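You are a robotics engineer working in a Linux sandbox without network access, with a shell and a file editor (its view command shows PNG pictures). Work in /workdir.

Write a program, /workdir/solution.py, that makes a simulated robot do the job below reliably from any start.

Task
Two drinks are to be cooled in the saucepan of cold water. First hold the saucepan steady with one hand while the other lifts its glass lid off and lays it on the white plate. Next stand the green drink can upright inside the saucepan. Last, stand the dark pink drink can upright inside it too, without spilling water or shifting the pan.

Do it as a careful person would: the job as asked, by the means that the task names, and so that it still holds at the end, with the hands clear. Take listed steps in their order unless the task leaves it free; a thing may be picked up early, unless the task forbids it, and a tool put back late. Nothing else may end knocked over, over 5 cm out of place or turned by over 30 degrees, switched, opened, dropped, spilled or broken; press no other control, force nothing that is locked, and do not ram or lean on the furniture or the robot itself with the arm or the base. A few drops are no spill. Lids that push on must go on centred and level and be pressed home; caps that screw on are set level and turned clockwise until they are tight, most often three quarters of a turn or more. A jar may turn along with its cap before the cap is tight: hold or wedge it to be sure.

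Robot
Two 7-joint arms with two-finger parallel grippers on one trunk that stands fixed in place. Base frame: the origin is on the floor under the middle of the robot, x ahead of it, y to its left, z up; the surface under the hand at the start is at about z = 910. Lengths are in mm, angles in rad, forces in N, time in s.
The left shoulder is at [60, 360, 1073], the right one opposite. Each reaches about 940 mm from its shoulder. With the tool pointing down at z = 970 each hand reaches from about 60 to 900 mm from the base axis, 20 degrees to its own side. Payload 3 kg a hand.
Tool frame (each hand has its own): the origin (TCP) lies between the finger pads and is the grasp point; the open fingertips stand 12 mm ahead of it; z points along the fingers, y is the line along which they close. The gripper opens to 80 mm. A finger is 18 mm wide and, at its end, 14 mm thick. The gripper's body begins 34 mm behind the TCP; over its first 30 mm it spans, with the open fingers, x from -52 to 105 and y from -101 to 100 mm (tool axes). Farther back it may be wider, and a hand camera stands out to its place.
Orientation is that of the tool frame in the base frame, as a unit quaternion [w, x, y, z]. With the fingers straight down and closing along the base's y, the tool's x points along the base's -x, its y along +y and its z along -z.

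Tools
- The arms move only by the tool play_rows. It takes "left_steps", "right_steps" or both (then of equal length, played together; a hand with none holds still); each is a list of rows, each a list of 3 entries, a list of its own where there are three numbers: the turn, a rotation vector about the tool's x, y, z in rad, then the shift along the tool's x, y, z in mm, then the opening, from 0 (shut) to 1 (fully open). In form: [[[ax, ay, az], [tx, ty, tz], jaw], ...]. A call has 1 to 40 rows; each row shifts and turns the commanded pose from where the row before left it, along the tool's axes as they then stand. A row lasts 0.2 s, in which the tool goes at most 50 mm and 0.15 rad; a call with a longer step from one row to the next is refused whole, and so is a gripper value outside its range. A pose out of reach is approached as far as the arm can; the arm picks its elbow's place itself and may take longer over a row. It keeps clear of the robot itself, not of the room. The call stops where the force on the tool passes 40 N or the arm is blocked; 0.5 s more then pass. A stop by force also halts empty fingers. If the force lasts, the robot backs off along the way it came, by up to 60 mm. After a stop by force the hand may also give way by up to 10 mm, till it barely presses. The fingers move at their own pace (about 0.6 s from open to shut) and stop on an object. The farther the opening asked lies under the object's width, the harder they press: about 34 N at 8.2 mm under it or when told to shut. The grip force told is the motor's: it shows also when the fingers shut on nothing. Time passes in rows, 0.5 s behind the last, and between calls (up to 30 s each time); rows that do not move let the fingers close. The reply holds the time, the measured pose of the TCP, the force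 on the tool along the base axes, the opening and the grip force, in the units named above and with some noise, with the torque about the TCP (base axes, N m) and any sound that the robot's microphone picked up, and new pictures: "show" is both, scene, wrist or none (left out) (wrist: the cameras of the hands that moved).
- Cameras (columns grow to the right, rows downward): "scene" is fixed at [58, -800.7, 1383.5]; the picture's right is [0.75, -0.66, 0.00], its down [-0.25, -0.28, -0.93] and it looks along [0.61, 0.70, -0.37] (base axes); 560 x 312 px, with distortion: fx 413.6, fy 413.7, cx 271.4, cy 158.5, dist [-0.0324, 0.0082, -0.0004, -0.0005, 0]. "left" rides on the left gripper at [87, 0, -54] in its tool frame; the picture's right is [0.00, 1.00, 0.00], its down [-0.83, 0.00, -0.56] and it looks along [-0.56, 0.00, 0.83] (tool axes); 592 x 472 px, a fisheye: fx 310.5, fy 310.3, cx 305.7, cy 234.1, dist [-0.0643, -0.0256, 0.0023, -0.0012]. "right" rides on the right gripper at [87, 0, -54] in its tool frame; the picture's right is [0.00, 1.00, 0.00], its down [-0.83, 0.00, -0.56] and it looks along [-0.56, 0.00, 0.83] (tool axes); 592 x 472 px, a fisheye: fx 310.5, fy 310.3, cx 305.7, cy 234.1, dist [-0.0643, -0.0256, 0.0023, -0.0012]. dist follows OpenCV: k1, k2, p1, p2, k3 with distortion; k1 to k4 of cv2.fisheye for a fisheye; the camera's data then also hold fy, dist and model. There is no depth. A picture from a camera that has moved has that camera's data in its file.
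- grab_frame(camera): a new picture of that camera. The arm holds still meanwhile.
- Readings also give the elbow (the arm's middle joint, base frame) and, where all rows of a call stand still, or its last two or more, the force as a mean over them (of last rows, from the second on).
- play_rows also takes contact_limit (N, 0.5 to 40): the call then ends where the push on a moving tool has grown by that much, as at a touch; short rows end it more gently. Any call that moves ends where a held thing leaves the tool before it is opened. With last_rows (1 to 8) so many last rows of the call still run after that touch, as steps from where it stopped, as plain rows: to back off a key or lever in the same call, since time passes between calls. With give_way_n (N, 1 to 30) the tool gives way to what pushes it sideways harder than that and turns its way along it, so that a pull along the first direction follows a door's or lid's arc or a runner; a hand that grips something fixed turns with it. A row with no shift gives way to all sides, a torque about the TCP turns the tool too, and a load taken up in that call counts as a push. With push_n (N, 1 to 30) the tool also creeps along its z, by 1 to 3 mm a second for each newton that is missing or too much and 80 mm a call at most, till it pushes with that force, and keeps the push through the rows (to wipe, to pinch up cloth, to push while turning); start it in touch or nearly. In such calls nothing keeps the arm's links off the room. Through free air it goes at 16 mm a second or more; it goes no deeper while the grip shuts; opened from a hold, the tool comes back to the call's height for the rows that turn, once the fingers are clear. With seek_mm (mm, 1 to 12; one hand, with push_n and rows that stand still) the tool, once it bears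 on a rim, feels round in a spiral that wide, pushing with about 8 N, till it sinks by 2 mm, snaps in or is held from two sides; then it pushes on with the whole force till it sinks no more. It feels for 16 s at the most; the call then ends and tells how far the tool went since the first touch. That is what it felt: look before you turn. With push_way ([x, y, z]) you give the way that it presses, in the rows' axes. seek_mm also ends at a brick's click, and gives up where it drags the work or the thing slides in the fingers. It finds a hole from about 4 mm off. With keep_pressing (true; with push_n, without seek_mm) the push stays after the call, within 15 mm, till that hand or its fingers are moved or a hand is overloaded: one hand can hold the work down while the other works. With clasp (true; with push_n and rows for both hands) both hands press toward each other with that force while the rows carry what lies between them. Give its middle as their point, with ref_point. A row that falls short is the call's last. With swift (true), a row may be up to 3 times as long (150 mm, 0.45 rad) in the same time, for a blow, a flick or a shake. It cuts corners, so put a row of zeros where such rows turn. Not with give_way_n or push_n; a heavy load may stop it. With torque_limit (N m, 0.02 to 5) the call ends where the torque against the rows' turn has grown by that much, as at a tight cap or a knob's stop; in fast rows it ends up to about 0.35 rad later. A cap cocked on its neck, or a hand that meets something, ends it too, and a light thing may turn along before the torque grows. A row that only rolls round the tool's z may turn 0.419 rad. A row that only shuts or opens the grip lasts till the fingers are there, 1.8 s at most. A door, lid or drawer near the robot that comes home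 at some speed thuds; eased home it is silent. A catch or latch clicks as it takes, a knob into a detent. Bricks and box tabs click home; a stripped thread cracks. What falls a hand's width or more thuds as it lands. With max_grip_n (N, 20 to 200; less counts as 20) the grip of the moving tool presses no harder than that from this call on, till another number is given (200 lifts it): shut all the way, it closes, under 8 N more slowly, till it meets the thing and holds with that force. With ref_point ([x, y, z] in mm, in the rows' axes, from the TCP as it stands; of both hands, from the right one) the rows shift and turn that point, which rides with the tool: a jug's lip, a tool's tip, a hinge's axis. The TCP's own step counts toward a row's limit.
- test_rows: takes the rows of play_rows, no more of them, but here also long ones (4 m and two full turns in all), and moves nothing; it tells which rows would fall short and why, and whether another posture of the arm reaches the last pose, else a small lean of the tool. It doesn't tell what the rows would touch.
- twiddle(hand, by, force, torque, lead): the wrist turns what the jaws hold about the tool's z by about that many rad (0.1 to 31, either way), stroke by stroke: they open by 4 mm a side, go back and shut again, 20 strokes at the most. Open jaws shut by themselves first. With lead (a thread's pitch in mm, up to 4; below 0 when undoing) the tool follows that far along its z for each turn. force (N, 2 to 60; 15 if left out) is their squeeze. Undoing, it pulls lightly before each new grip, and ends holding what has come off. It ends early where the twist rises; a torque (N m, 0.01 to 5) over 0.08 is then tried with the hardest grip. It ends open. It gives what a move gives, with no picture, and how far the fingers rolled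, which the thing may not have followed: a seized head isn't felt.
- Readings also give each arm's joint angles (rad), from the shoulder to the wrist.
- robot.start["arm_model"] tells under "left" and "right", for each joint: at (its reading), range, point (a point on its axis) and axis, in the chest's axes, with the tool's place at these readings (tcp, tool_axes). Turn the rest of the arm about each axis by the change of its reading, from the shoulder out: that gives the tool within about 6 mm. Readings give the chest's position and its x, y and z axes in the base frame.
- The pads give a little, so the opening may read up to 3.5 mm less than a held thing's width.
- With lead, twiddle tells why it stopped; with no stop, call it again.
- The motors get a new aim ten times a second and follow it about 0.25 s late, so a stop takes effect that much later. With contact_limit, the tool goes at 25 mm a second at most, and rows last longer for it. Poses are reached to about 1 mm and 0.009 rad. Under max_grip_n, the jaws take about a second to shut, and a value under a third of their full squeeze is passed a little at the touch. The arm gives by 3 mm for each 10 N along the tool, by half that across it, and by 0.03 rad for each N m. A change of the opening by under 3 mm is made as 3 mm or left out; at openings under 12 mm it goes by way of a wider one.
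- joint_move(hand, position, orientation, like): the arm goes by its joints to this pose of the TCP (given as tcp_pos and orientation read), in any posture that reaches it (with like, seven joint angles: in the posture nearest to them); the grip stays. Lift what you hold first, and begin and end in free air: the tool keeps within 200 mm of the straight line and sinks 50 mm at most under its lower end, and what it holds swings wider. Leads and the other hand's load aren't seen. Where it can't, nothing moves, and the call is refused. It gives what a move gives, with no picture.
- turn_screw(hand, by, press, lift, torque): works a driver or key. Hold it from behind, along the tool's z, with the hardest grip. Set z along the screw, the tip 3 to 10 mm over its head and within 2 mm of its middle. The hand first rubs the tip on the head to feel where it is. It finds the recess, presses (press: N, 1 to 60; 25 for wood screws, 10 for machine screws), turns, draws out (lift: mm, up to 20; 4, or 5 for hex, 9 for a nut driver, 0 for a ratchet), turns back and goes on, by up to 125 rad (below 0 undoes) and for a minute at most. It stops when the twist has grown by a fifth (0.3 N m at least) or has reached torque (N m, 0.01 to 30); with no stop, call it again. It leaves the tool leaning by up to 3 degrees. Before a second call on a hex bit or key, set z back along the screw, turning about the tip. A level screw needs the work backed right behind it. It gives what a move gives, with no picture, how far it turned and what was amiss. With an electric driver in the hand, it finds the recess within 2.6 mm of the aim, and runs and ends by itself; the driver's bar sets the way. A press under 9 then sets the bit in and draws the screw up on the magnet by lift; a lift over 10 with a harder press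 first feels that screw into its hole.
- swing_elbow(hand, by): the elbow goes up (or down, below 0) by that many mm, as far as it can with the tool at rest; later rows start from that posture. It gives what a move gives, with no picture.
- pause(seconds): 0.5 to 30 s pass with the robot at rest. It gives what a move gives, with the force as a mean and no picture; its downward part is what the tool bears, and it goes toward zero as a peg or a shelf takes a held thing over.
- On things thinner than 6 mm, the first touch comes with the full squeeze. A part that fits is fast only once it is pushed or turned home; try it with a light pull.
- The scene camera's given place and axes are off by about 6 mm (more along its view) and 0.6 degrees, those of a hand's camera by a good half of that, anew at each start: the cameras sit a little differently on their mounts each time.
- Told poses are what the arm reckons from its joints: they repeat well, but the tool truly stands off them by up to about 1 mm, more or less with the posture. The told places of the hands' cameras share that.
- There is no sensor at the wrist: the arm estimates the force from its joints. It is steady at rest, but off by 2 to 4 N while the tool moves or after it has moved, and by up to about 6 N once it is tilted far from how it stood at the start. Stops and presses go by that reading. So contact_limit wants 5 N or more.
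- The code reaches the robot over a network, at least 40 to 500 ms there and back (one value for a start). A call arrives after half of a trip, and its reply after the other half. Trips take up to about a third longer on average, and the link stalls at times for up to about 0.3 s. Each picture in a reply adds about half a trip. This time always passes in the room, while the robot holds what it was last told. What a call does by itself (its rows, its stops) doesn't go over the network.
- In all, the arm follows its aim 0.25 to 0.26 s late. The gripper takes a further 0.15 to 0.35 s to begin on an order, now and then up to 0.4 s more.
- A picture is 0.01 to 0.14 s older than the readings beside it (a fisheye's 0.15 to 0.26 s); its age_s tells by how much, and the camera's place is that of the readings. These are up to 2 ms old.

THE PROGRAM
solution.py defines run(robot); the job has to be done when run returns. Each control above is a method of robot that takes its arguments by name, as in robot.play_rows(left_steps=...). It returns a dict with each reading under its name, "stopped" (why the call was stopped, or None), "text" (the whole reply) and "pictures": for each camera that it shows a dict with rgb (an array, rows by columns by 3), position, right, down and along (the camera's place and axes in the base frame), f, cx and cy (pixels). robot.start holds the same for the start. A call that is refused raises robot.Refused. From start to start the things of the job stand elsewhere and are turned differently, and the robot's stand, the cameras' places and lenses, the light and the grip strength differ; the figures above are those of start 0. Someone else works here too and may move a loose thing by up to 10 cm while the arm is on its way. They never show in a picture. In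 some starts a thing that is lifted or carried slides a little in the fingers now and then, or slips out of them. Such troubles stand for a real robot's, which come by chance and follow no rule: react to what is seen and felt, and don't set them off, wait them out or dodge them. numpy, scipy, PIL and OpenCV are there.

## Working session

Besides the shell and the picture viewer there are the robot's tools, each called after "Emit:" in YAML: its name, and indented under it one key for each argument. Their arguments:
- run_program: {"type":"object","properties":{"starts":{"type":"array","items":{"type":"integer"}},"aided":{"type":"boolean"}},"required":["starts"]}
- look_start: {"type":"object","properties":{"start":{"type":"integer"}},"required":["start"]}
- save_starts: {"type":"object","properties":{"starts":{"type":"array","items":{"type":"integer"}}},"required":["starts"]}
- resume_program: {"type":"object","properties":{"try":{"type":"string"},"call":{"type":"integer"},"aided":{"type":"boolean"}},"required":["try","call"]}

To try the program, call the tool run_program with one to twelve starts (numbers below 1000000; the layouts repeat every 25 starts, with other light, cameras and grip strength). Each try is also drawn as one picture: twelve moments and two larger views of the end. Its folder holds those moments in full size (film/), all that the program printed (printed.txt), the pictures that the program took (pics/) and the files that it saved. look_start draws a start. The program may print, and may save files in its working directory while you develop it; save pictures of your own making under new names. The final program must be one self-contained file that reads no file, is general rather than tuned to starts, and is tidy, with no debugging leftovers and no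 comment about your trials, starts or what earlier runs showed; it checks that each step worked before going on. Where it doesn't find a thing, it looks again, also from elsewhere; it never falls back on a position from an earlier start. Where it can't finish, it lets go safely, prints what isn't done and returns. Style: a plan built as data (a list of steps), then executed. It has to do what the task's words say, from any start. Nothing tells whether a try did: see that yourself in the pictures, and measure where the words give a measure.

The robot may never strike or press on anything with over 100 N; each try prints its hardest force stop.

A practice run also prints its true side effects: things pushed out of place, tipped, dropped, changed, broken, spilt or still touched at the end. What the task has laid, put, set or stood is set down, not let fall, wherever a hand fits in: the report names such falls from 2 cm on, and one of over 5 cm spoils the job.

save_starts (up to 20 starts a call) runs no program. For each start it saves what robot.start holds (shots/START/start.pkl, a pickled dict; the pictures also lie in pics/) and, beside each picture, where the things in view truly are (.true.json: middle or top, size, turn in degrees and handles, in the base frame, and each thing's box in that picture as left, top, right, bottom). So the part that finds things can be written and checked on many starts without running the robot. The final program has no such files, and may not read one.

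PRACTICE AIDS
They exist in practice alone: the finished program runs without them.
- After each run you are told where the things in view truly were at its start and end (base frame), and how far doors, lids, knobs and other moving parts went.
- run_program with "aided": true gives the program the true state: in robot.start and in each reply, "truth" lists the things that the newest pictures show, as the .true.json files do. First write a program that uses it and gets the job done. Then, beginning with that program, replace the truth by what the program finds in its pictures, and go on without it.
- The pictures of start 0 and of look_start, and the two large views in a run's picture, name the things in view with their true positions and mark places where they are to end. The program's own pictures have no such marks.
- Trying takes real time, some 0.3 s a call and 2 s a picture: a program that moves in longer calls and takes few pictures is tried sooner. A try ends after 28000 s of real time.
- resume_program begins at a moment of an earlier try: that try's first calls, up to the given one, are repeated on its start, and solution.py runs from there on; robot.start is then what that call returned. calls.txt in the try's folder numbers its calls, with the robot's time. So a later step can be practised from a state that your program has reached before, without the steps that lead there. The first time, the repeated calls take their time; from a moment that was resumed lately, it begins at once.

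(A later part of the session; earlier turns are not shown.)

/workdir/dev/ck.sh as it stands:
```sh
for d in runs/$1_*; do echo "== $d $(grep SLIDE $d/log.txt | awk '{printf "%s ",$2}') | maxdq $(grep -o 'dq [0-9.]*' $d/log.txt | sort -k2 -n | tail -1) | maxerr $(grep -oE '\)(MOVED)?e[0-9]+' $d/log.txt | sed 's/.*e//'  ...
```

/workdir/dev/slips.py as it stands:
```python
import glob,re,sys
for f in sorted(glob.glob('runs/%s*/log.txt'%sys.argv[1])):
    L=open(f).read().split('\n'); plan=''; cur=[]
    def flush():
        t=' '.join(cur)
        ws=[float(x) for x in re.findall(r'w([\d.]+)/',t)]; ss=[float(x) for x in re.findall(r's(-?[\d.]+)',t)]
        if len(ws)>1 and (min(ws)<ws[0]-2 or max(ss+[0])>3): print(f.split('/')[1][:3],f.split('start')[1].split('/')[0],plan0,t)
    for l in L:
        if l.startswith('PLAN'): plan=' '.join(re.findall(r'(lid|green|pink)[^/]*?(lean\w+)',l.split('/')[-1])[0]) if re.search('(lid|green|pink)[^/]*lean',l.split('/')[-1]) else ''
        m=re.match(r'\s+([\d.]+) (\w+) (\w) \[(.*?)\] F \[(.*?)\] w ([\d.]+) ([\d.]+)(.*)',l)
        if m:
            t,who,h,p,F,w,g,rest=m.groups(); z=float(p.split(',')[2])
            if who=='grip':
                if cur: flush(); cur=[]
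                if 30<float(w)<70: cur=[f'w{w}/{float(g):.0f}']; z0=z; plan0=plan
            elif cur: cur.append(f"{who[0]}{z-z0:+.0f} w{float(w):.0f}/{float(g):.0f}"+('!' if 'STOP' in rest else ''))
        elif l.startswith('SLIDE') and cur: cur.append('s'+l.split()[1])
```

Emit:
run_program:
  starts: [130020,200015,170002,190008,210022,1022,74012,23,33,38]

```text
start 130020: the program ran to its end; ended at 185 s after 80 calls; force stops 0; side effects: none; picture: runs/019_start130020/film.png
truly, at the start (base frame, mm): saucepan middle [711.0, 188.0, 959.0], turned -19.0 degrees; saucepan lid middle [633.0, 216.0, 1025.0], turned -19.0 degrees; greasy plate middle [348.0, 666.0, 920.0], turned 104.0 degrees; drink can middle [637.0, 511.0, 977.0], turned -48.0 degrees; saucepan top [633.0, 216.0, 915.0], turned -19.0 degrees; drink can middle [878.0, 499.0, 977.0], turned -163.0 degrees
truly, at the end (base frame, mm): saucepan middle [712.0, 188.0, 959.0], turned -20.0 degrees; saucepan lid middle [347.0, 667.0, 952.0], turned 16.0 degrees; greasy plate middle [348.0, 667.0, 920.0], turned 104.0 degrees; drink can middle [666.0, 199.0, 982.0], turned -86.0 degrees; saucepan top [634.0, 216.0, 915.0], turned -20.0 degrees; drink can middle [600.0, 234.0, 982.0], turned 158.0 degrees
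truly, parts that move: top kitchen sink unit drawer slides from 0 (shut) to 475 (open) mm: 0 at the start, 0 to 0 on the way, 0 at the end; second kitchen sink unit drawer slides from 0 (shut) to 475 (open) mm: 0 at the start, 0 to 0 on the way, 0 at the end; bake-off oven door turns from 0 (shut) to 88 (open) degrees: -0 at the start, -0 to -0 on the way, -0 at the end
Done: the lid lies on the plate and both cans stand in the pan.

start 200015: the program ran to its end; ended at 193 s after 81 calls; force stops 0; side effects: none; picture: runs/019_start200015/film.png
truly, at the start (base frame, mm): saucepan middle [356.0, -175.0, 959.0], turned -176.0 degrees; saucepan lid middle [439.0, -170.0, 1025.0], turned -176.0 degrees; greasy plate middle [777.0, 237.0, 920.0], turned 152.0 degrees; drink can middle [901.0, 7.0, 977.0], turned -178.0 degrees; saucepan top [439.0, -170.0, 915.0], turned -176.0 degrees; drink can middle [882.0, -259.0, 977.0], turned 130.0 degrees; dishwasher tablet middle [730.0, -291.0, 917.0], turned 90.0 degrees; dishwasher tablet middle [730.0, -231.0, 917.0], turned 115.0 degrees; dishwasher tablet middle [730.0, -171.0, 917.0], turned 140.0 degrees
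truly, at the end (base frame, mm): saucepan middle [356.0, -176.0, 959.0], turned -176.0 degrees; saucepan lid middle [776.0, 235.0, 952.0], turned -77.0 degrees; greasy plate middle [777.0, 237.0, 920.0], turned 152.0 degrees; drink can middle [438.0, -134.0, 982.0], turned 165.0 degrees; drink can middle [438.0, -208.0, 982.0], turned -151.0 degrees; tap spout middle [842.0, 654.0, 1182.0], turned to 0.0 degrees (shut 0.0, open 60.0); dishwasher tablet middle [730.0, -231.0, 917.0], turned 115.0 degrees; dishwasher tablet middle [730.0, -171.0, 917.0], turned 140.0 degrees; dishwasher tablet middle [730.0, -291.0, 917.0], turned 90.0 degrees
truly, parts that move: top kitchen sink unit drawer slides from 0 (shut) to 475 (open) mm: 0 at the start, 0 to 0 on the way, 0 at the end; second kitchen sink unit drawer slides from 0 (shut) to 475 (open) mm: 0 at the start, 0 to 0 on the way, 0 at the end; tap lever turns from 0 (shut) to 40 (open) degrees: -0 at the start, -0 to -0 on the way, -0 at the end; tap spout turns from 0 (shut) to 60 (open) degrees: 0 at the start, 0 to 0 on the way, 0 at the end
Done: the lid lies on the plate and both cans stand in the pan.

start 170002: the program ran to its end; ended at 206 s after 81 calls; force stops 0; side effects: none; picture: runs/019_start170002/film.png
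truly, at the start (base frame, mm): saucepan middle [413.0, -209.0, 959.0], turned -89.0 degrees; saucepan lid middle [412.0, -126.0, 1025.0], turned -89.0 degrees; greasy plate middle [557.0, 152.0, 920.0], turned -171.0 degrees; drink can middle [826.0, 98.0, 977.0], turned 108.0 degrees; saucepan top [412.0, -126.0, 915.0], turned -89.0 degrees; drink can middle [718.0, -55.0, 977.0], turned 175.0 degrees; dishwasher tablet middle [630.0, -321.0, 917.0], turned 140.0 degrees; dishwasher tablet middle [630.0, -381.0, 917.0], turned 115.0 degrees; dishwasher tablet middle [630.0, -441.0, 917.0], turned 90.0 degrees; tap spout middle [742.0, 504.0, 1182.0], turned to 0.0 degrees (shut 0.0, open 60.0); tap lever middle [820.0, 444.0, 982.0], turned to -0.0 degrees (shut 0.0, open 40.0)
truly, at the end (base frame, mm): saucepan middle [411.0, -210.0, 959.0], turned -90.0 degrees; saucepan lid middle [557.0, 151.0, 952.0], turned -68.0 degrees; greasy plate middle [557.0, 152.0, 920.0], turned -171.0 degrees; drink can middle [390.0, -95.0, 982.0], turned 68.0 degrees; saucepan top [411.0, -126.0, 915.0], turned -90.0 degrees; drink can middle [433.0, -159.0, 982.0], turned -78.0 degrees; tap spout middle [742.0, 504.0, 1182.0], turned to 0.0 degrees (shut 0.0, open 60.0)
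truly, parts that move: tap spout turns from 0 (shut) to 60 (open) degrees: 0 at the start, 0 to 0 on the way, 0 at the end; tap lever turns from 0 (shut) to 40 (open) degrees: -0 at the start, -0 to -0 on the way, -0 at the end
Done: the lid lies on the plate and both cans stand in the pan.

start 190008: the program ran to its end; ended at 207 s after 89 calls; force stops 0; side effects: none; picture: runs/019_start190008/film.png
truly, at the start (base frame, mm): saucepan middle [485.0, -147.0, 959.0], turned 18.0 degrees; saucepan lid middle [406.0, -172.0, 1025.0], turned 18.0 degrees; greasy plate middle [686.0, 278.0, 920.0], turned -93.0 degrees; drink can middle [841.0, 233.0, 977.0], turned -95.0 degrees; saucepan top [406.0, -172.0, 915.0], turned 18.0 degrees; drink can middle [910.0, -168.0, 977.0], turned -35.0 degrees; dishwasher tablet middle [730.0, -291.0, 917.0], turned 90.0 degrees; dishwasher tablet middle [730.0, -231.0, 917.0], turned 115.0 degrees; dishwasher tablet middle [730.0, -171.0, 917.0], turned 140.0 degrees
truly, at the end (base frame, mm): saucepan middle [485.0, -146.0, 959.0], turned 18.0 degrees; saucepan lid middle [686.0, 277.0, 952.0], turned 32.0 degrees; greasy plate middle [685.0, 279.0, 920.0], turned -93.0 degrees; drink can middle [386.0, -141.0, 982.0], turned -158.0 degrees; drink can middle [428.0, -206.0, 982.0], turned 60.0 degrees; dishwasher tablet middle [730.0, -231.0, 917.0], turned 115.0 degrees; dishwasher tablet middle [730.0, -171.0, 917.0], turned 140.0 degrees; tap spout middle [842.0, 654.0, 1182.0], turned to 0.0 degrees (shut 0.0, open 60.0); dishwasher tablet middle [730.0, -291.0, 917.0], turned 90.0 degrees
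truly, parts that move: top kitchen sink unit drawer slides from 0 (shut) to 475 (open) mm: 0 at the start, 0 to 0 on the way, 0 at the end; second kitchen sink unit drawer slides from 0 (shut) to 475 (open) mm: 0 at the start, 0 to 0 on the way, 0 at the end; tap lever turns from 0 (shut) to 40 (open) degrees: -0 at the start, -0 to -0 on the way, -0 at the end; tap spout turns from 0 (shut) to 60 (open) degrees: 0 at the start, 0 to 0 on the way, 0 at the end
Done: the lid lies on the plate and both cans stand in the pan.

start 210022: the program ran to its end; ended at 187 s after 80 calls; force stops 0; side effects: none; picture: runs/019_start210022/film.png
truly, at the start (base frame, mm): saucepan middle [523.0, -198.0, 959.0], turned -121.0 degrees; saucepan lid middle [565.0, -127.0, 1025.0], turned -121.0 degrees; greasy plate middle [578.0, 182.0, 920.0], turned -80.0 degrees; drink can middle [888.0, -127.0, 977.0], turned -102.0 degrees; saucepan top [565.0, -127.0, 915.0], turned -121.0 degrees; drink can middle [931.0, -247.0, 977.0], turned 111.0 degrees
truly, at the end (base frame, mm): saucepan middle [522.0, -198.0, 959.0], turned -121.0 degrees; saucepan lid middle [578.0, 182.0, 952.0], turned -78.0 degrees; greasy plate middle [578.0, 182.0, 920.0], turned -80.0 degrees; drink can middle [600.0, -127.0, 982.0], turned -81.0 degrees; saucepan top [565.0, -127.0, 915.0], turned -121.0 degrees; drink can middle [526.0, -126.0, 982.0], turned 101.0 degrees
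truly, parts that move: top kitchen sink unit drawer slides from 0 (shut) to 475 (open) mm: 0 at the start, 0 to 0 on the way, 0 at the end; second kitchen sink unit drawer slides from 0 (shut) to 475 (open) mm: 0 at the start, 0 to 0 on the way, 0 at the end
Done: the lid lies on the plate and both cans stand in the pan.

start 1022: the program ran to its end; ended at 186 s after 79 calls; force stops 0; side effects: none; picture: runs/019_start1022/film.png
truly, at the start (base frame, mm): saucepan middle [523.0, -199.0, 959.0], turned -121.0 degrees; saucepan lid middle [565.0, -127.0, 1025.0], turned -121.0 degrees; greasy plate middle [578.0, 182.0, 920.0], turned -80.0 degrees; drink can middle [888.0, -127.0, 977.0], turned -102.0 degrees; saucepan top [565.0, -127.0, 915.0], turned -121.0 degrees; drink can middle [931.0, -247.0, 977.0], turned 111.0 degrees; dishwasher tablet middle [780.0, -291.0, 917.0], turned 90.0 degrees; dishwasher tablet middle [780.0, -231.0, 917.0], turned 115.0 degrees; dishwasher tablet middle [780.0, -171.0, 917.0], turned 140.0 degrees
truly, at the end (base frame, mm): saucepan middle [522.0, -199.0, 959.0], turned -121.0 degrees; saucepan lid middle [579.0, 181.0, 952.0], turned -90.0 degrees; greasy plate middle [578.0, 182.0, 920.0], turned -80.0 degrees; drink can middle [601.0, -126.0, 982.0], turned -82.0 degrees; saucepan top [565.0, -127.0, 915.0], turned -121.0 degrees; drink can middle [526.0, -128.0, 982.0], turned 100.0 degrees
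truly, parts that move: top kitchen sink unit drawer slides from 0 (shut) to 475 (open) mm: 0 at the start, 0 to 0 on the way, 0 at the end; second kitchen sink unit drawer slides from 0 (shut) to 475 (open) mm: 0 at the start, 0 to 0 on the way, 0 at the end
Done: the lid lies on the plate and both cans stand in the pan.

start 74012: the program ran to its end; ended at 228 s after 91 calls; force stops 0; side effects: none; picture: runs/019_start74012/film.png
truly, at the start (base frame, mm): saucepan middle [659.0, 111.0, 959.0], turned -1.0 degrees; saucepan lid middle [576.0, 113.0, 1025.0], turned -1.0 degrees; greasy plate middle [584.0, 344.0, 920.0], turned -103.0 degrees; drink can middle [875.0, 260.0, 977.0], turned -64.0 degrees; saucepan top [576.0, 113.0, 915.0], turned -1.0 degrees; drink can middle [892.0, 62.0, 977.0], turned 98.0 degrees; dishwasher tablet middle [780.0, -120.0, 917.0], turned 140.0 degrees; dishwasher tablet middle [780.0, -180.0, 917.0], turned 115.0 degrees; dishwasher tablet middle [780.0, -240.0, 917.0], turned 90.0 degrees; top kitchen sink unit drawer middle [666.0, -98.0, 786.0], slid to 0.0 (shut 0.0, open 475.0)
truly, at the end (base frame, mm): saucepan middle [660.0, 111.0, 959.0], turned -2.0 degrees; saucepan lid middle [584.0, 345.0, 952.0], turned 15.0 degrees; greasy plate middle [584.0, 344.0, 920.0], turned -103.0 degrees; drink can middle [610.0, 133.0, 982.0], turned -12.0 degrees; saucepan top [576.0, 113.0, 915.0], turned -2.0 degrees; drink can middle [543.0, 96.0, 982.0], turned 113.0 degrees
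truly, parts that move: top kitchen sink unit drawer slides from 0 (shut) to 475 (open) mm: 0 at the start, 0 to 0 on the way, 0 at the end; second kitchen sink unit drawer slides from 0 (shut) to 475 (open) mm: 0 at the start, 0 to 0 on the way, 0 at the end; tap spout turns from 0 (shut) to 60 (open) degrees: 0 at the start, 0 to 0 on the way, 0 at the end; tap lever turns from 0 (shut) to 40 (open) degrees: -0 at the start, -0 to -0 on the way, -0 at the end
Trying to stand the pink can in the pan: the way planned for the right arm is not free.
Done: the lid lies on the plate and both cans stand in the pan.

start 23: the program ran to its end; ended at 449 s after 174 calls; force stops 0; side effects: none; picture: runs/019_start23/film.png
truly, at the start (base frame, mm): saucepan middle [481.0, -213.0, 959.0], turned -8.0 degrees; saucepan lid middle [398.0, -201.0, 1025.0], turned -8.0 degrees; greasy plate middle [480.0, 247.0, 920.0], turned 103.0 degrees; drink can middle [876.0, 282.0, 977.0], turned -66.0 degrees; drink can middle [860.0, -228.0, 977.0], turned 0.0 degrees; dishwasher tablet middle [730.0, -230.0, 917.0], turned 115.0 degrees; dishwasher tablet middle [730.0, -170.0, 917.0], turned 140.0 degrees; dishwasher tablet middle [730.0, -290.0, 917.0], turned 90.0 degrees
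truly, at the end (base frame, mm): saucepan middle [481.0, -211.0, 959.0], turned -7.0 degrees; saucepan lid middle [479.0, 246.0, 952.0], turned 66.0 degrees; greasy plate middle [479.0, 248.0, 920.0], turned 103.0 degrees; drink can middle [382.0, -168.0, 982.0], turned -107.0 degrees; drink can middle [412.0, -234.0, 982.0], turned 108.0 degrees
truly, parts that move: top kitchen sink unit drawer slides from 0 (shut) to 475 (open) mm: 0 at the start, 0 to 0 on the way, 0 at the end; second kitchen sink unit drawer slides from 0 (shut) to 475 (open) mm: 0 at the start, 0 to 0 on the way, 0 at the end; tap spout turns from 0 (shut) to 60 (open) degrees: 0 at the start, 0 to 0 on the way, 0 at the end; tap lever turns from 0 (shut) to 40 (open) degrees: -0 at the start, -0 to -0 on the way, -0 at the end
Trying to stand the green can in the pan: the left hand was held up: stopped in row 5 (left hand): the held thing left the tool.
Trying to stand the green can in the pan: the left hand was held up: stopped in row 6 (left hand): the held thing left the tool.
Trying to stand the pink can in the pan: the pink can has slid in the fingers.
Done: the lid lies on the plate and both cans stand in the pan.

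start 33: the program ran to its end; ended at 205 s after 85 calls; force stops 0; side effects: none; picture: runs/019_start33/film.png
truly, at the start (base frame, mm): saucepan middle [485.0, -147.0, 959.0], turned 18.0 degrees; saucepan lid middle [406.0, -172.0, 1025.0], turned 18.0 degrees; greasy plate middle [686.0, 278.0, 920.0], turned -93.0 degrees; drink can middle [841.0, 233.0, 977.0], turned -95.0 degrees; saucepan top [406.0, -172.0, 915.0], turned 18.0 degrees; drink can middle [910.0, -168.0, 977.0], turned -35.0 degrees; dishwasher tablet middle [730.0, -291.0, 917.0], turned 90.0 degrees; dishwasher tablet middle [730.0, -231.0, 917.0], turned 115.0 degrees; dishwasher tablet middle [730.0, -171.0, 917.0], turned 140.0 degrees; top kitchen sink unit drawer middle [616.0, -148.0, 786.0], slid to 0.0 (shut 0.0, open 475.0)
truly, at the end (base frame, mm): saucepan middle [485.0, -146.0, 959.0], turned 18.0 degrees; saucepan lid middle [684.0, 279.0, 952.0], turned 32.0 degrees; greasy plate middle [684.0, 279.0, 920.0], turned -94.0 degrees; drink can middle [387.0, -139.0, 982.0], turned -148.0 degrees; drink can middle [422.0, -203.0, 982.0], turned 84.0 degrees; tap spout middle [842.0, 654.0, 1182.0], turned to 0.0 degrees (shut 0.0, open 60.0); dishwasher tablet middle [730.0, -231.0, 917.0], turned 115.0 degrees; dishwasher tablet middle [730.0, -171.0, 917.0], turned 140.0 degrees; dishwasher tablet middle [730.0, -291.0, 917.0], turned 90.0 degrees; tap lever middle [920.0, 594.0, 982.0], turned to -0.0 degrees (shut 0.0, open 40.0)
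truly, parts that move: top kitchen sink unit drawer slides from 0 (shut) to 475 (open) mm: 0 at the start, 0 to 0 on the way, 0 at the end; second kitchen sink unit drawer slides from 0 (shut) to 475 (open) mm: 0 at the start, 0 to 0 on the way, 0 at the end; tap lever turns from 0 (shut) to 40 (open) degrees: -0 at the start, -0 to -0 on the way, -0 at the end; tap spout turns from 0 (shut) to 60 (open) degrees: 0 at the start, 0 to 0 on the way, 0 at the end
Done: the lid lies on the plate and both cans stand in the pan.

start 38: the program ran to its end; ended at 195 s after 82 calls; force stops 0; side effects: none; picture: runs/019_start38/film.png
truly, at the start (base frame, mm): saucepan middle [591.0, -155.0, 959.0], turned 10.0 degrees; saucepan lid middle [509.0, -171.0, 1025.0], turned 11.0 degrees; greasy plate middle [631.0, 223.0, 920.0], turned 180.0 degrees; drink can middle [801.0, 339.0, 977.0], turned -126.0 degrees; saucepan top [509.0, -170.0, 915.0], turned 10.0 degrees; drink can middle [833.0, -16.0, 977.0], turned 3.0 degrees; dishwasher tablet middle [830.0, -231.0, 917.0], turned 115.0 degrees; dishwasher tablet middle [830.0, -291.0, 917.0], turned 90.0 degrees; dishwasher tablet middle [830.0, -171.0, 917.0], turned 140.0 degrees
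truly, at the end (base frame, mm): saucepan middle [591.0, -155.0, 959.0], turned 11.0 degrees; saucepan lid middle [629.0, 222.0, 952.0], turned 26.0 degrees; greasy plate middle [631.0, 224.0, 920.0], turned 178.0 degrees; drink can middle [527.0, -202.0, 982.0], turned -164.0 degrees; drink can middle [494.0, -139.0, 982.0], turned -15.0 degrees
truly, parts that move: top kitchen sink unit drawer slides from 0 (shut) to 475 (open) mm: 0 at the start, 0 to 0 on the way, 0 at the end; second kitchen sink unit drawer slides from 0 (shut) to 475 (open) mm: 0 at the start, 0 to 0 on the way, 0 at the end; tap spout turns from 0 (shut) to 60 (open) degrees: 0 at the start, 0 to 0 on the way, 0 at the end; tap lever turns from 0 (shut) to 40 (open) degrees: -0 at the start, -0 to -0 on the way, -0 at the end
Done: the lid lies on the plate and both cans stand in the pan.
```

```bash
cd /workdir && sh dev/ck.sh 019; python3 dev/slips.py 019; grep -v -E "travel" runs/019_start23/log.txt | awk '/PLAN_MOVE/{f=1} f' | cut -c1-170 | head -70
```

```text
== runs/019_start1022 0.0 -0.5 -0.5 0.0 0.0 0.0  | maxdq dq 0.10 | maxerr 
SEEK ('lid', True, Thing(foot=array([ 565.3, -125.9,  996. ]), yaw=np.float64(0.0), fallen=False, lost=False, blur=inf))
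SEEK ('plate', True, Thing(foot=array([576.6, 181.7, 910. ]), yaw=np.float64(0.0), fallen=False, lost=False, blur=inf))
SEEK ('green can', True, Thing(foot=array([ 886.8, -128. ,  910. ]), yaw=np.float64(0.0), fallen=False, lost=False, blur=inf))
SEEK ('pink can', True, Thing(foot=array([ 925.3, -246.5,  910. ]), yaw=np.float64(0.0), fallen=False, lost=False, blur=inf))
  66.2 sink l [578.5, 180.3, 969.3] F [-3.1, -0.7, -0.9] w 40.6 27.1  STOP stopped in row 14 (left hand): the force  
  124.9 sink r [600.2, -126.8, 1026.3] F [-1.2, -0.9, -1.7] w 58.0 22.8  STOP stopped in row 14 (right hand): the forc  
  173.5 sink r [524.0, -127.9, 1028.6] F [-0.7, -0.8, -0.6] w 57.2 27.3  STOP stopped in row 14 (right hand): the forc  
== runs/019_start130020 -0.5 0 0.5 0.0 0.0 0.0  | maxdq dq 0.05 | maxerr 
SEEK ('lid', True, Thing(foot=array([631.5, 215.8, 996. ]), yaw=np.float64(0.0), fallen=False, lost=False, blur=inf))
SEEK ('plate', True, Thing(foot=array([350.7, 666.8, 910. ]), yaw=np.float64(0.0), fallen=False, lost=False, blur=inf))
SEEK ('green can', True, Thing(foot=array([640.3, 510.7, 910. ]), yaw=np.float64(0.0), fallen=False, lost=False, blur=inf))
SEEK ('pink can', True, Thing(foot=array([882.2, 496.7, 910. ]), yaw=np.float64(0.0), fallen=False, lost=False, blur=inf))
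  69.4 sink l [347.7, 668.0, 969.1] F [-0.6, 0.2, -3.4] w 40.2 32.7  STOP stopped in row 12 (left hand): the force  
  128.1 sink l [665.9, 197.2, 1025.8] F [-0.3, 1.7, -4.6] w 57.3 32.6  STOP stopped in row 13 (left hand): the force  
  173.5 sink l [598.5, 234.2, 1028.3] F [0.6, -0.5, -4.1] w 57.3 32.3  STOP stopped in row 14 (left hand): the force  
== runs/019_start170002 -0.5 -0.5 -0.5 4.0 0.0 12.0  | maxdq dq 0.09 | maxerr 
SEEK ('lid', True, Thing(foot=array([ 411.2, -126.2,  996. ]), yaw=np.float64(0.0), fallen=False, lost=False, blur=inf))
SEEK ('plate', True, Thing(foot=array([557.3, 151.7, 910. ]), yaw=np.float64(0.0), fallen=False, lost=False, blur=inf))
SEEK ('green can', True, Thing(foot=array([827.9,  96.4, 910. ]), yaw=np.float64(0.0), fallen=False, lost=False, blur=inf))
SEEK ('pink can', True, Thing(foot=array([716.7, -56.4, 910. ]), yaw=np.float64(0.0), fallen=False, lost=False, blur=inf))
  69.9 sink l [557.5, 151.0, 968.7] F [0.6, -0.2, -2.7] w 40.1 25.4  STOP stopped in row 13 (left hand): the force  
  137.8 sink l [390.1, -93.6, 1030.5] F [0.6, -2.2, -4.1] w 57.1 26.1  STOP stopped in row 13 (left hand): the force  
  193.1 sink r [433.5, -159.6, 1044.5] F [-1.4, -4.5, 0.8] w 56.9 26.3  STOP stopped in row 11 (right hand): the forc  
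== runs/019_start190008 -0.5 0 0.0 2.0 -0.5 0  | maxdq dq 0.22 | maxerr 
SEEK ('lid', True, Thing(foot=array([ 405.8, -175. ,  996. ]), yaw=np.float64(0.0), fallen=False, lost=False, blur=inf))
SEEK ('plate', True, Thing(foot=array([685.6, 277. , 910. ]), yaw=np.float64(0.0), fallen=False, lost=False, blur=inf))
SEEK ('green can', True, Thing(foot=array([840.6, 231.1, 910. ]), yaw=np.float64(0.0), fallen=False, lost=False, blur=inf))
SEEK ('pink can', True, Thing(foot=array([ 911.5, -168.3,  910. ]), yaw=np.float64(0.0), fallen=False, lost=False, blur=inf))
  72.6 sink l [687.9, 276.3, 973.9] F [0.3, 1.4, -2.3] w 39.8 43.6  STOP stopped in row 11 (left hand): the force  
  74.2 sink l [687.8, 276.7, 974.0] F [-0.2, 1.3, -2.6] w 39.8 42.9  STOP stopped in row 4 (left hand): the force   
  136.0 sink l [385.7, -139.4, 1029.1] F [-0.6, 0.4, -3.3] w 57.5 42.5  STOP stopped in row 14 (left hand): the force  
  185.7 sink r [428.2, -208.0, 1035.9] F [-2.3, 3.0, -1.6] w 57.1 43.7  STOP stopped in row 7 (right hand): the force  
  187.0 sink r [428.2, -208.0, 1035.9] F [-2.5, 3.5, -1.6] w 57.1 42.9  STOP stopped in row 3 (right hand): the force  
== runs/019_start200015 0.0 0 0.0 0.5 0.0 0.0  | maxdq dq 0.09 | maxerr 
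SEEK ('lid', True, Thing(foot=array([ 439.5, -169.5,  996. ]), yaw=np.float64(0.0), fallen=False, lost=False, blur=inf))
SEEK ('plate', True, Thing(foot=array([779.8, 236.3, 910. ]), yaw=np.float64(0.0), fallen=False, lost=False, blur=inf))
SEEK ('green can', True, Thing(foot=array([902.1,   3.9, 910. ]), yaw=np.float64(0.0), fallen=False, lost=False, blur=inf))
SEEK ('pink can', True, Thing(foot=array([ 883.9, -260.3,  910. ]), yaw=np.float64(0.0), fallen=False, lost=False, blur=inf))
  65.1 sink l [776.4, 232.5, 971.5] F [-2.2, 0.2, -0.8] w 40.6 33.6  STOP stopped in row 13 (left hand): the force  
  127.4 sink l [435.9, -133.8, 1028.6] F [-2.0, 1.4, -1.7] w 57.3 33.0  STOP stopped in row 14 (left hand): the force  
  178.1 sink r [438.0, -211.9, 1027.8] F [-0.6, -1.3, -4.2] w 57.0 33.0  STOP stopped in row 13 (right hand): the forc  
== runs/019_start210022 0.0 0.0 -0.5 0.0 0.0 0.0  | maxdq dq 0.06 | maxerr 
SEEK ('lid', True, Thing(foot=array([ 563.4, -128.7,  996. ]), yaw=np.float64(0.0), fallen=False, lost=False, blur=inf))
SEEK ('plate', True, Thing(foot=array([577.7, 182. , 910. ]), yaw=np.float64(0.0), fallen=False, lost=False, blur=inf))
SEEK ('green can', True, Thing(foot=array([ 881.3, -131.3,  910. ]), yaw=np.float64(0.0), fallen=False, lost=False, blur=inf))
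SEEK ('pink can', True, Thing(foot=array([ 919.9, -250.3,  910. ]), yaw=np.float64(0.0), fallen=False, lost=False, blur=inf))
  64.6 sink l [578.8, 182.0, 969.0] F [0.2, -0.1, -3.1] w 40.7 27.8  STOP stopped in row 14 (left hand): the force  
  123.4 sink r [598.6, -128.5, 1027.2] F [0.9, 0.5, -1.6] w 57.6 28.0  STOP stopped in row 14 (right hand): the forc  
  174.7 sink r [522.5, -127.0, 1030.6] F [-0.4, 0.9, -2.8] w 57.2 28.0  STOP stopped in row 13 (right hand): the forc  
== runs/019_start23 0.0 0 0.0 0.0 0.0 0.5 16.0 0.5 0.0  | maxdq dq 0.19 | maxerr 
SEEK ('lid', True, Thing(foot=array([ 399.5, -200.1,  996. ]), yaw=np.float64(0.0), fallen=False, lost=False, blur=inf))
SEEK ('plate', True, Thing(foot=array([477.6, 248.9, 910. ]), yaw=np.float64(0.0), fallen=False, lost=False, blur=inf))
SEEK ('green can', True, Thing(foot=array([871.6, 283.4, 910. ]), yaw=np.float64(0.0), fallen=False, lost=False, blur=inf))
SEEK ('pink can', True, Thing(foot=array([ 858.4, -226.1,  910. ]), yaw=np.float64(0.0), fallen=False, lost=False, blur=inf))
  70.3 sink l [476.0, 247.4, 972.5] F [0.4, -3.0, 0.1] w 40.0 34.7  STOP stopped in row 12 (left hand): the force  
  116.7 carry l [873.1, 282.8, 1131.3] F [-0.2, -0.4, -0.7] w 49.6 0.0  STOP stopped in row 5 (left hand): the held t  
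  162.5 carry l [831.9, 282.5, 1141.3] F [-1.9, -0.3, -1.8] w 49.6 0.1  STOP stopped in row 6 (left hand): the held t ['heard'] 
  215.6 sink l [762.1, 188.8, 944.9] F [-1.4, -0.7, -3.6] w 57.4 35.4  STOP stopped in row 6 (left hand): the force   
  263.0 sink l [771.3, 135.2, 1017.3] F [-1.1, -0.8, -0.6] w 57.2 33.5  STOP stopped in row 7 (left hand): the force   
  332.4 sink l [380.3, -165.0, 1027.0] F [-2.6, -0.5, -2.9] w 57.6 36.6  STOP stopped in row 14 (left hand): the force  
  369.0 sink r [857.8, -227.7, 1039.6] F [1.8, 0.5, -3.0] w 57.0 33.4  STOP stopped in row 12 (right hand): the forc  
  436.4 sink r [411.0, -234.7, 1025.7] F [-2.0, -0.3, -2.0] w 57.2 36.4  STOP stopped in row 14 (right hand): the forc  
== runs/019_start33 0.0 0 0.5 0.5 0.0 0  | maxdq dq 0.26 | maxerr 
SEEK ('lid', True, Thing(foot=array([ 405.9, -174.6,  996. ]), yaw=np.float64(0.0), fallen=False, lost=False, blur=inf))
SEEK ('plate', True, Thing(foot=array([684.5, 276.2, 910. ]), yaw=np.float64(0.0), fallen=False, lost=False, blur=inf))
SEEK ('green can', True, Thing(foot=array([837.1, 231. , 910. ]), yaw=np.float64(0.0), fallen=False, lost=False, blur=inf))
SEEK ('pink can', True, Thing(foot=array([ 904.7, -168.7,  910. ]), yaw=np.float64(0.0), fallen=False, lost=False, blur=inf))
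  72.5 sink l [685.1, 278.5, 973.0] F [-0.9, 0.4, -0.9] w 39.8 43.7  STOP stopped in row 12 (left hand): the force  
  74.2 sink l [684.6, 278.7, 973.0] F [-0.5, 0.3, -2.1] w 39.8 43.2  STOP stopped in row 5 (left hand): the force   
  135.3 sink l [386.3, -137.2, 1028.0] F [-1.9, -0.1, -1.3] w 57.7 44.2  STOP stopped in row 14 (left hand): the force  
  189.9 sink r [422.6, -205.0, 1035.3] F [1.0, -0.4, 1.4] w 57.1 41.6  STOP stopped in row 10 (right hand): the forc  
  191.4 sink r [422.7, -204.8, 1035.3] F [0.7, 0.0, 1.0] w 57.1 41.2  STOP stopped in row 4 (right hand): the force  
== runs/019_start38 0.0 0 0.0 0.5 0.5 1.5  | maxdq dq 0.33 | maxerr 
SEEK ('lid', True, Thing(foot=array([ 509.9, -170.6,  996. ]), yaw=np.float64(0.0), fallen=False, lost=False, blur=inf))
SEEK ('plate', True, Thing(foot=array([631.2, 223.8, 910. ]), yaw=np.float64(0.0), fallen=False, lost=False, blur=inf))
SEEK ('green can', True, Thing(foot=array([798.1, 337.5, 910. ]), yaw=np.float64(0.0), fallen=False, lost=False, blur=inf))
SEEK ('pink can', True, Thing(foot=array([832. , -13.2, 910. ]), yaw=np.float64(0.0), fallen=False, lost=False, blur=inf))
  68.6 sink l [630.2, 222.7, 973.7] F [0.7, -0.2, -3.2] w 40.3 29.0  STOP stopped in row 12 (left hand): the force  
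  70.1 sink l [630.3, 222.6, 973.5] F [0.4, -0.3, -2.3] w 40.3 28.6  STOP stopped in row 4 (left hand): the force   
  136.3 sink l [527.0, -200.6, 1025.8] F [-0.1, 0.4, -1.8] w 58.1 29.2  STOP stopped in row 14 (left hand): the force  
  184.4 sink l [491.4, -135.3, 1027.7] F [0.4, -0.9, -2.2] w 57.6 27.9  STOP stopped in row 14 (left hand): the force  
== runs/019_start74012 0.0 0 0.5 0.5 -0.5 0.0  | maxdq dq 0.14 | maxerr 
SEEK ('lid', True, Thing(foot=array([575.9, 114.4, 996. ]), yaw=np.float64(0.0), fallen=False, lost=False, blur=inf))
SEEK ('plate', True, Thing(foot=array([582.3, 345. , 910. ]), yaw=np.float64(0.0), fallen=False, lost=False, blur=inf))
SEEK ('green can', True, Thing(foot=array([874.8, 260.8, 910. ]), yaw=np.float64(0.0), fallen=False, lost=False, blur=inf))
SEEK ('pink can', True, Thing(foot=array([895.7,  61.2, 910. ]), yaw=np.float64(0.0), fallen=False, lost=False, blur=inf))
  84.5 sink l [583.6, 345.0, 970.3] F [0.1, 0.1, -4.3] w 40.5 23.3  STOP stopped in row 13 (left hand): the force  
  147.8 sink l [607.5, 132.9, 1027.3] F [-0.1, -0.6, -2.9] w 57.7 23.7  STOP stopped in row 13 (left hand): the force  
  214.4 sink l [541.7, 94.9, 1028.0] F [1.4, -0.6, -4.6] w 57.7 19.4  STOP stopped in row 14 (left hand): the force  
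019 170002 green lean58 w57.5/27 c+27 w58/28 s-0.5 c+130 w58/26 c+129 w57/26 s4.0 l+130 w57/26 s+22 w57/26 s+9 w57/26!
019 170002 pink lean33 w57.1/27 c+26 w57/27 s0.0 c+130 w57/27 c+129 w57/27 s12.0 l+129 w57/26 s+30 w57/27 s+21 w57/26!
019 23 green lean34 w57.4/36 c+28 w57/36 s0.0 c+108 w50/0!
019 23 green lean25 w57.2/36 c+28 w57/36 s0.0 c+120 w50/0!
019 23 pink lean45 w57.6/36 c+28 w57/33 s16.0 s+16 w57/33!
PLAN_MOVE left green can c1.1 lean34 sl0 cam-0.6
LOOK 10 aim  LID(475,246) PLA(476,247) GRE(874,284) PIN(856,-228) PAN(398,-200,-7d)
  100.0 close_in l [834.3, 297.6, 1080.9] F [-1.9, -1.7, 0.7] w 80.0 0.0    
LOOK 11 aim  LID(475,246) PLA(476,247) GRE(874,284) PIN(856,-228) PAN(398,-201,-8d)
  105.8 close_in l [872.0, 285.4, 1021.6] F [-1.1, -1.4, -0.7] w 80.0 0.0    
LOOK 12 aim  LID(475,246) PLA(476,247) GRE(876,283) PIN(856,-228) PAN(398,-200,-8d)
  108.3 close_in l [873.5, 283.5, 1023.3] F [-0.5, -0.1, 1.0] w 80.0 0.0    
  110.8 grip l [873.5, 283.6, 1023.0] F [-1.1, -0.1, 0.5] w 57.4 35.8    
  113.9 carry l [873.9, 283.8, 1050.7] F [0.6, -1.3, -4.2] w 57.4 36.2    
SLIDE_BETWEEN 0.0
  116.7 carry l [873.1, 282.8, 1131.3] F [-0.2, -0.4, -0.7] w 49.6 0.0  STOP stopped in row 5 (left hand): the held t  
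PRINT Trying to stand the green can in the pan: the left hand was held up: stopped in row 5 (left hand): the held thing left the tool.
  118.0 grip r [503.9, -183.8, 1366.9] F [-1.5, -0.4, 0.8] w 80.0 0.1    
  119.8 grip l [873.1, 282.9, 1131.6] F [0.9, -0.8, 0.1] w 79.6 0.0    
LOOK 15 find  LID(475,246) PLA(476,247) gre(876,283) PIN(856,-228) PAN(399,-200,-8d)
LOOK 16 find  LID(475,246) PLA(476,247) gre(876,283) PIN(856,-226) PAN(398,-201,-7d)
SEEK ('green can', True, Thing(foot=array([873. , 283.1, 910. ]), yaw=np.float64(0.0), fallen=False, lost=False, blur=inf))
LOOK 16 find  LID(475,246) PLA(476,247) GRE(874,283) PIN(856,-226) PAN(398,-201,-7d)
PLAN_MOVE left green can c1.5 lean25 sl0 cam-0.4
LOOK 17 aim  LID(475,246) pla(476,247) GRE(875,283) PIN(856,-226) PAN(398,-201,-7d)
  145.8 close_in l [843.3, 282.7, 1085.2] F [-1.7, -1.2, 0.1] w 79.6 0.1    
LOOK 18 aim  LID(475,246) pla(476,247) GRE(875,283) PIN(856,-226) PAN(398,-201,-7d)
  151.6 close_in l [873.3, 282.7, 1021.2] F [-1.4, -0.3, -0.7] w 79.6 0.1    
LOOK 19 aim  LID(475,246) pla(476,247) GRE(876,283) PIN(856,-226) PAN(398,-201,-7d)
  154.1 close_in l [874.6, 282.6, 1021.7] F [0.6, -1.4, -1.4] w 79.6 0.0    
  156.4 grip l [874.5, 282.5, 1021.7] F [0.7, -1.7, -1.4] w 57.2 36.1    
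  159.5 carry l [873.5, 283.0, 1049.9] F [-2.4, -0.2, -4.9] w 57.2 36.2    
SLIDE_BETWEEN 0.0
  162.5 carry l [831.9, 282.5, 1141.3] F [-1.9, -0.3, -1.8] w 49.6 0.1  STOP stopped in row 6 (left hand): the held t ['heard'] 
PRINT Trying to stand the green can in the pan: the left hand was held up: stopped in row 6 (left hand): the held thing left the tool.
  163.8 grip r [427.4, -270.1, 1360.6] F [-0.2, 0.0, -0.5] w 80.0 0.0    
  165.5 grip l [831.9, 282.5, 1141.3] F [-2.6, -0.1, -0.7] w 80.0 0.1    
LOOK 22 find  LID(476,249) PLA(476,247) gre(876,283) PIN(856,-226) PAN(400,-198,-8d)
LOOK 23 find  LID(476,249) PLA(476,247) gre(876,283) PIN(856,-226) PAN(399,-198,-7d)
SEEK ('green can', True, Thing(foot=array([868. , 194.5, 910. ]), yaw=np.float64(1.8133212054198893), fallen=True, lost=False, blur=inf))
LOOK 23 find  LID(476,249) PLA(476,247) GRE(868,194) PIN(856,-226) PAN(399,-198,-7d)
PLAN_MOVE left green can c20.4 lean32 sl-14 cam0.5
LOOK 24 aim  LID(476,249) PLA(476,247) GRE(870,191) PIN(859,-226) pan(399,-198,-7d)
  201.4 close_in l [834.9, 261.1, 1001.4] F [-2.0, -1.1, -1.2] w 80.0 0.1    
LOOK 25 aim  LID(476,249) pla(476,247) GRE(871,192) PIN(860,-226) pan(399,-198,-7d)
  207.8 close_in l [857.8, 234.2, 941.6] F [-0.6, 0.9, 0.0] w 80.0 0.0    
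  210.0 grip l [857.7, 234.3, 941.7] F [-0.8, 0.1, 1.4] w 57.6 35.3    
  213.7 set_right l [761.7, 189.2, 948.2] F [-1.4, 1.2, -5.6] w 57.6 35.5    
  215.6 sink l [762.1, 188.8, 944.9] F [-1.4, -0.7, -3.6] w 57.4 35.4  STOP stopped in row 6 (left hand): the force   
  217.4 grip l [762.1, 188.8, 944.9] F [-1.4, -1.2, -0.4] w 80.0 0.1    
  221.5 release l [739.6, 224.1, 1165.3] F [-2.9, -0.6, -1.0] w 80.0 0.1    
LOOK 26 find  LID(480,248) PLA(476,247) gre(765,148) PIN(859,-227) pan(399,-198,-7d)
LOOK 27 find  LID(480,248) PLA(476,247) gre(765,148) PIN(860,-226) PAN(399,-198,-6d)
SEEK ('green can', True, Thing(foot=array([767.8, 146.8, 910. ]), yaw=np.float64(1.7108596244894299), fallen=True, lost=False, blur=inf))
LOOK 27 find  LID(480,248) PLA(476,247) GRE(767,146) PIN(859,-227) PAN(399,-198,-6d)
PLAN_MOVE left green can c3.6 lean22 sl13 cam0.3
LOOK 28 aim  LID(480,248) PLA(476,247) GRE(770,146) PIN(859,-227) PAN(399,-198,-9d)
  247.6 close_in l [759.6, 84.3, 1007.5] F [-0.8, -2.1, -0.3] w 80.0 0.0    
LOOK 29 aim  lid(480,248) pla(476,247) GRE(769,146) PIN(859,-227) PAN(399,-198,-8d)
  254.0 close_in l [773.9, 106.9, 943.2] F [-1.0, -0.2, -0.4] w 80.0 0.2    
  255.9 grip l [774.0, 106.9, 943.1] F [-0.5, -1.7, -0.1] w 58.8 31.2    
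  260.9 set_right l [771.0, 135.0, 1020.4] F [-2.0, -1.4, -4.1] w 57.2 33.8    
  263.0 sink l [771.3, 135.2, 1017.3] F [-1.1, -0.8, -0.6] w 57.2 33.5  STOP stopped in row 7 (left hand): the force   
  264.9 grip l [771.3, 135.2, 1017.2] F [-1.5, -0.7, 0.2] w 80.0 0.1    
  268.2 release l [732.4, 200.7, 1165.2] F [-0.2, -0.7, -1.1] w 80.0 0.1    
LOOK 30 find  LID(480,248) PLA(476,247) gre(772,133) PIN(859,-227) PAN(399,-198,-8d)
LOOK 31 find  LID(478,250) PLA(476,247) gre(772,133) PIN(859,-227) PAN(399,-198,-8d)
SEEK ('green can', True, Thing(foot=array([774.8, 125.6, 910. ]), yaw=np.float64(0.0), fallen=False, lost=False, blur=inf))
LOOK 31 find  LID(478,250) PLA(476,247) GRE(775,126) PIN(859,-227) PAN(399,-198,-8d)
PLAN_MOVE left green can c1.2 lean31 sl0 cam-0.5
LOOK 32 aim  lid(478,250) PLA(476,247) GRE(775,124) PIN(859,-227) PAN(403,-198,-7d)
  298.4 close_in l [738.9, 136.4, 1082.8] F [-0.3, 0.4, -0.3] w 80.0 0.0    
LOOK 33 aim  LID(478,250) PLA(476,247) GRE(775,124) PIN(859,-227) PAN(396,-199,-7d)
  304.2 close_in l [772.1, 124.8, 1022.0] F [-0.6, -0.6, 0.1] w 80.0 0.1    
LOOK 34 aim  LID(478,250) PLA(476,247) GRE(776,123) PIN(859,-227) PAN(397,-199,-7d)
```

```bash
cd /workdir && sed -i 's/grep -v lower/grep -v -E "lower|sink"/; s/|CRASH|False"/|CRASH|, False,"/' dev/ck.sh; for s in 190008 33; do grep -v -E "travel" runs/019_start$s/log.txt | awk '/PLAN_MOVE right pink/{f=1} f' | cut -c1-150 | head -22; done; cat dev/w30.py; grep -B8 -A3 FORESEE runs/019_start74012/log.txt | cut -c1-160
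```

```text
PLAN_MOVE right pink can c3.8 lean60 sl0 cam-0.9
LOOK 17 aim  lid(685,275) PLA(688,277) GRE(386,-144) PIN(913,-169) PAN(404,-173,18d)
  153.8 close_in r [849.8, -176.8, 1055.3] F [0.1, 1.9, -1.7] w 79.9 0.1    
LOOK 18 aim  lid(685,275) PLA(688,277) GRE(386,-144) PIN(910,-169) PAN(405,-173,18d)
  159.1 close_in r [907.0, -169.2, 1020.2] F [-0.4, 2.1, -2.7] w 79.9 0.1    
LOOK 19 aim  lid(685,275) PLA(688,277) GRE(385,-144) PIN(910,-169) PAN(404,-174,18d)
  161.4 close_in r [906.6, -169.6, 1020.5] F [-1.3, 3.4, -1.4] w 79.9 0.1    
  163.6 grip r [906.9, -169.0, 1020.8] F [-0.8, 2.8, -1.1] w 57.1 43.5    
  166.5 carry r [906.7, -168.6, 1048.2] F [-0.9, 3.1, -5.7] w 57.1 43.8    
SLIDE_BETWEEN -0.5
  170.2 carry r [811.7, -181.9, 1195.2] F [-0.1, 1.5, -4.6] w 57.1 43.2    
  175.1 carry r [426.6, -210.3, 1149.2] F [0.4, 3.2, -2.5] w 57.1 43.6    
SLIDE_BETWEEN 0
LOOK 22 line_up  LID(685,275) pla(688,277) GRE(386,-142) pin(910,-169) PAN(406,-173,18d)
  177.8 line_up r [427.7, -207.3, 1150.2] F [-0.4, 3.6, -3.2] w 57.1 43.2    
  183.7 sink r [427.9, -207.5, 1040.0] F [-1.1, 2.6, -1.8] w 57.1 43.8    
  185.7 sink r [428.2, -208.0, 1035.9] F [-2.3, 3.0, -1.6] w 57.1 43.7  STOP stopped in row 7 (right hand): the force  
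  187.0 sink r [428.2, -208.0, 1035.9] F [-2.5, 3.5, -1.6] w 57.1 42.9  STOP stopped in row 3 (right hand): the force  
  188.6 grip r [428.2, -208.1, 1035.9] F [-2.4, 3.7, 0.3] w 79.9 0.1    
  191.6 release r [445.3, -273.3, 1165.5] F [-1.6, 2.7, -0.6] w 79.9 0.1    
LOOK 23 find  LID(685,275) pla(688,277) GRE(386,-142) PIN(428,-205) PAN(406,-170,17d)
LOOK 24 find  LID(685,276) PLA(688,277) GRE(387,-142) PIN(430,-206) PAN(408,-171,17d)
PLAN_MOVE right pink can c3.3 lean48 sl0 cam-0.7
LOOK 17 aim  LID(681,278) pla(685,279) GRE(386,-138) PIN(911,-169) PAN(403,-171,19d)
  152.1 close_in r [859.3, -184.6, 1070.1] F [1.4, -1.5, 0.7] w 80.0 0.3    
LOOK 18 aim  LID(681,278) pla(685,279) GRE(385,-137) PIN(910,-169) PAN(403,-171,19d)
  157.4 close_in r [906.9, -170.5, 1023.6] F [-0.8, -1.2, 1.4] w 80.0 0.2    
LOOK 19 aim  LID(681,278) pla(685,279) GRE(382,-128) PIN(910,-168) PAN(403,-171,19d)
  159.8 close_in r [907.3, -169.5, 1022.4] F [0.6, -1.8, 0.5] w 80.0 0.1    
  162.0 grip r [907.2, -169.1, 1022.4] F [1.6, -0.6, 0.7] w 57.6 43.6    
  164.9 carry r [907.3, -169.6, 1051.9] F [-0.3, -1.2, -3.3] w 57.6 43.9    
SLIDE_BETWEEN 0.0
  168.9 carry r [830.0, -193.2, 1243.2] F [0.7, -0.9, -5.4] w 57.4 41.9    
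  174.0 carry r [418.3, -203.5, 1243.5] F [0.3, 0.5, -0.5] w 57.1 41.5    
SLIDE_BETWEEN 0
LOOK 22 line_up  LID(681,278) pla(685,279) GRE(384,-136) pin(910,-168) PAN(404,-172,19d)
  176.6 line_up r [423.0, -204.9, 1243.3] F [-0.9, -0.7, 0.6] w 57.1 41.8    
  186.5 sink r [423.0, -204.8, 1044.6] F [-0.7, -0.1, 0.6] w 57.1 41.7    
  187.3 sink r [422.4, -204.7, 1042.1] F [0.2, 0.0, 0.8] w 57.1 41.3    
  189.9 sink r [422.6, -205.0, 1035.3] F [1.0, -0.4, 1.4] w 57.1 41.6  STOP stopped in row 10 (right hand): the forc  
  191.4 sink r [422.7, -204.8, 1035.3] F [0.7, 0.0, 1.0] w 57.1 41.2  STOP stopped in row 4 (right hand): the force  
  193.1 grip r [422.8, -204.7, 1035.4] F [0.7, 0.1, 3.8] w 80.0 0.1    
  196.1 release r [459.9, -251.7, 1164.4] F [-1.7, -0.3, 3.0] w 80.0 0.1    
LOOK 23 find  LID(681,278) pla(685,279) GRE(385,-138) PIN(422,-203) PAN(405,-171,17d)
exec(open('/workdir/dev/data3.py').read())
ims=[]
for a in sys.argv[1:]:
    d,i,h=a.split(':'); r=pickle.load(open(f'runs/{d}/look{int(i):02d}.pkl','rb')); h={'l':'left','r':'right'}[h]
    im=np.uint8(255*(r['pictures'][h]['rgb'][:,:,::-1]/255)**.75); im=cv2.resize(im,None,fx=.7,fy=.7,interpolation=cv2.INTER_AREA); cv2.putText(im,a[9:],(4,14),0,.5,(0,255,255),1); ims.append(im)
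while len(ims)%3: ims.append(0*ims[0])
if os.path.exists('pics/m.png'): os.remove('pics/m.png')
cv2.imwrite('pics/m.png',np.vstack([np.hstack(ims[k:k+3]) for k in range(0,len(ims),3)]))
LOOK 16 find  LID(583,347) pla(583,345) GRE(610,133) PIN(891,61) PAN(577,114,-1d)
LOOK 16 find  LID(584,347) pla(583,345) GRE(609,133) PIN(891,61) PAN(576,115,-1d)
PLAN_MOVE right pink can c3.5 lean50 sl0 cam-0.8
  158.7 travel l [506.1, 297.1, 1371.9] F [0.8, -0.9, -2.1] w 79.8 0.1 dq 0.02   
  160.2 travel r [639.9, -49.8, 1281.0] F [-0.1, 0.9, 0.6] w 80.0 0.1 dq 0.06   
  161.7 travel r [719.1, 110.0, 1255.0] F [-0.5, -0.1, 0.0] w 80.0 0.0 dq 0.00   
  162.9 travel r [808.9, 30.7, 1165.5] F [0.3, 1.5, 0.9] w 80.0 0.1 dq 0.02   
LOOK 17 aim  LID(584,347) pla(583,345) GRE(609,133) PIN(895,63) PAN(576,115,-2d)
FORESEE [False] 21.88755989074707 42 55 world 21.88755989074707
PRINT Trying to stand the pink can in the pan: the way planned for the right arm is not free.
  165.6 grip l [506.4, 297.1, 1371.6] F [0.2, -0.5, -2.2] w 79.8 0.0    
  166.9 grip r [809.0, 30.5, 1165.1] F [0.6, 0.7, -0.4] w 80.0 0.1    
```

```bash
cd /workdir && OMP_NUM_THREADS=1 python3 dev/w30.py 019_start190008:20:r 019_start190008:22:r 019_start190008:22:l 019_start33:20:r 019_start33:22:r 019_start33:22:l
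```

```text
(no output)
```

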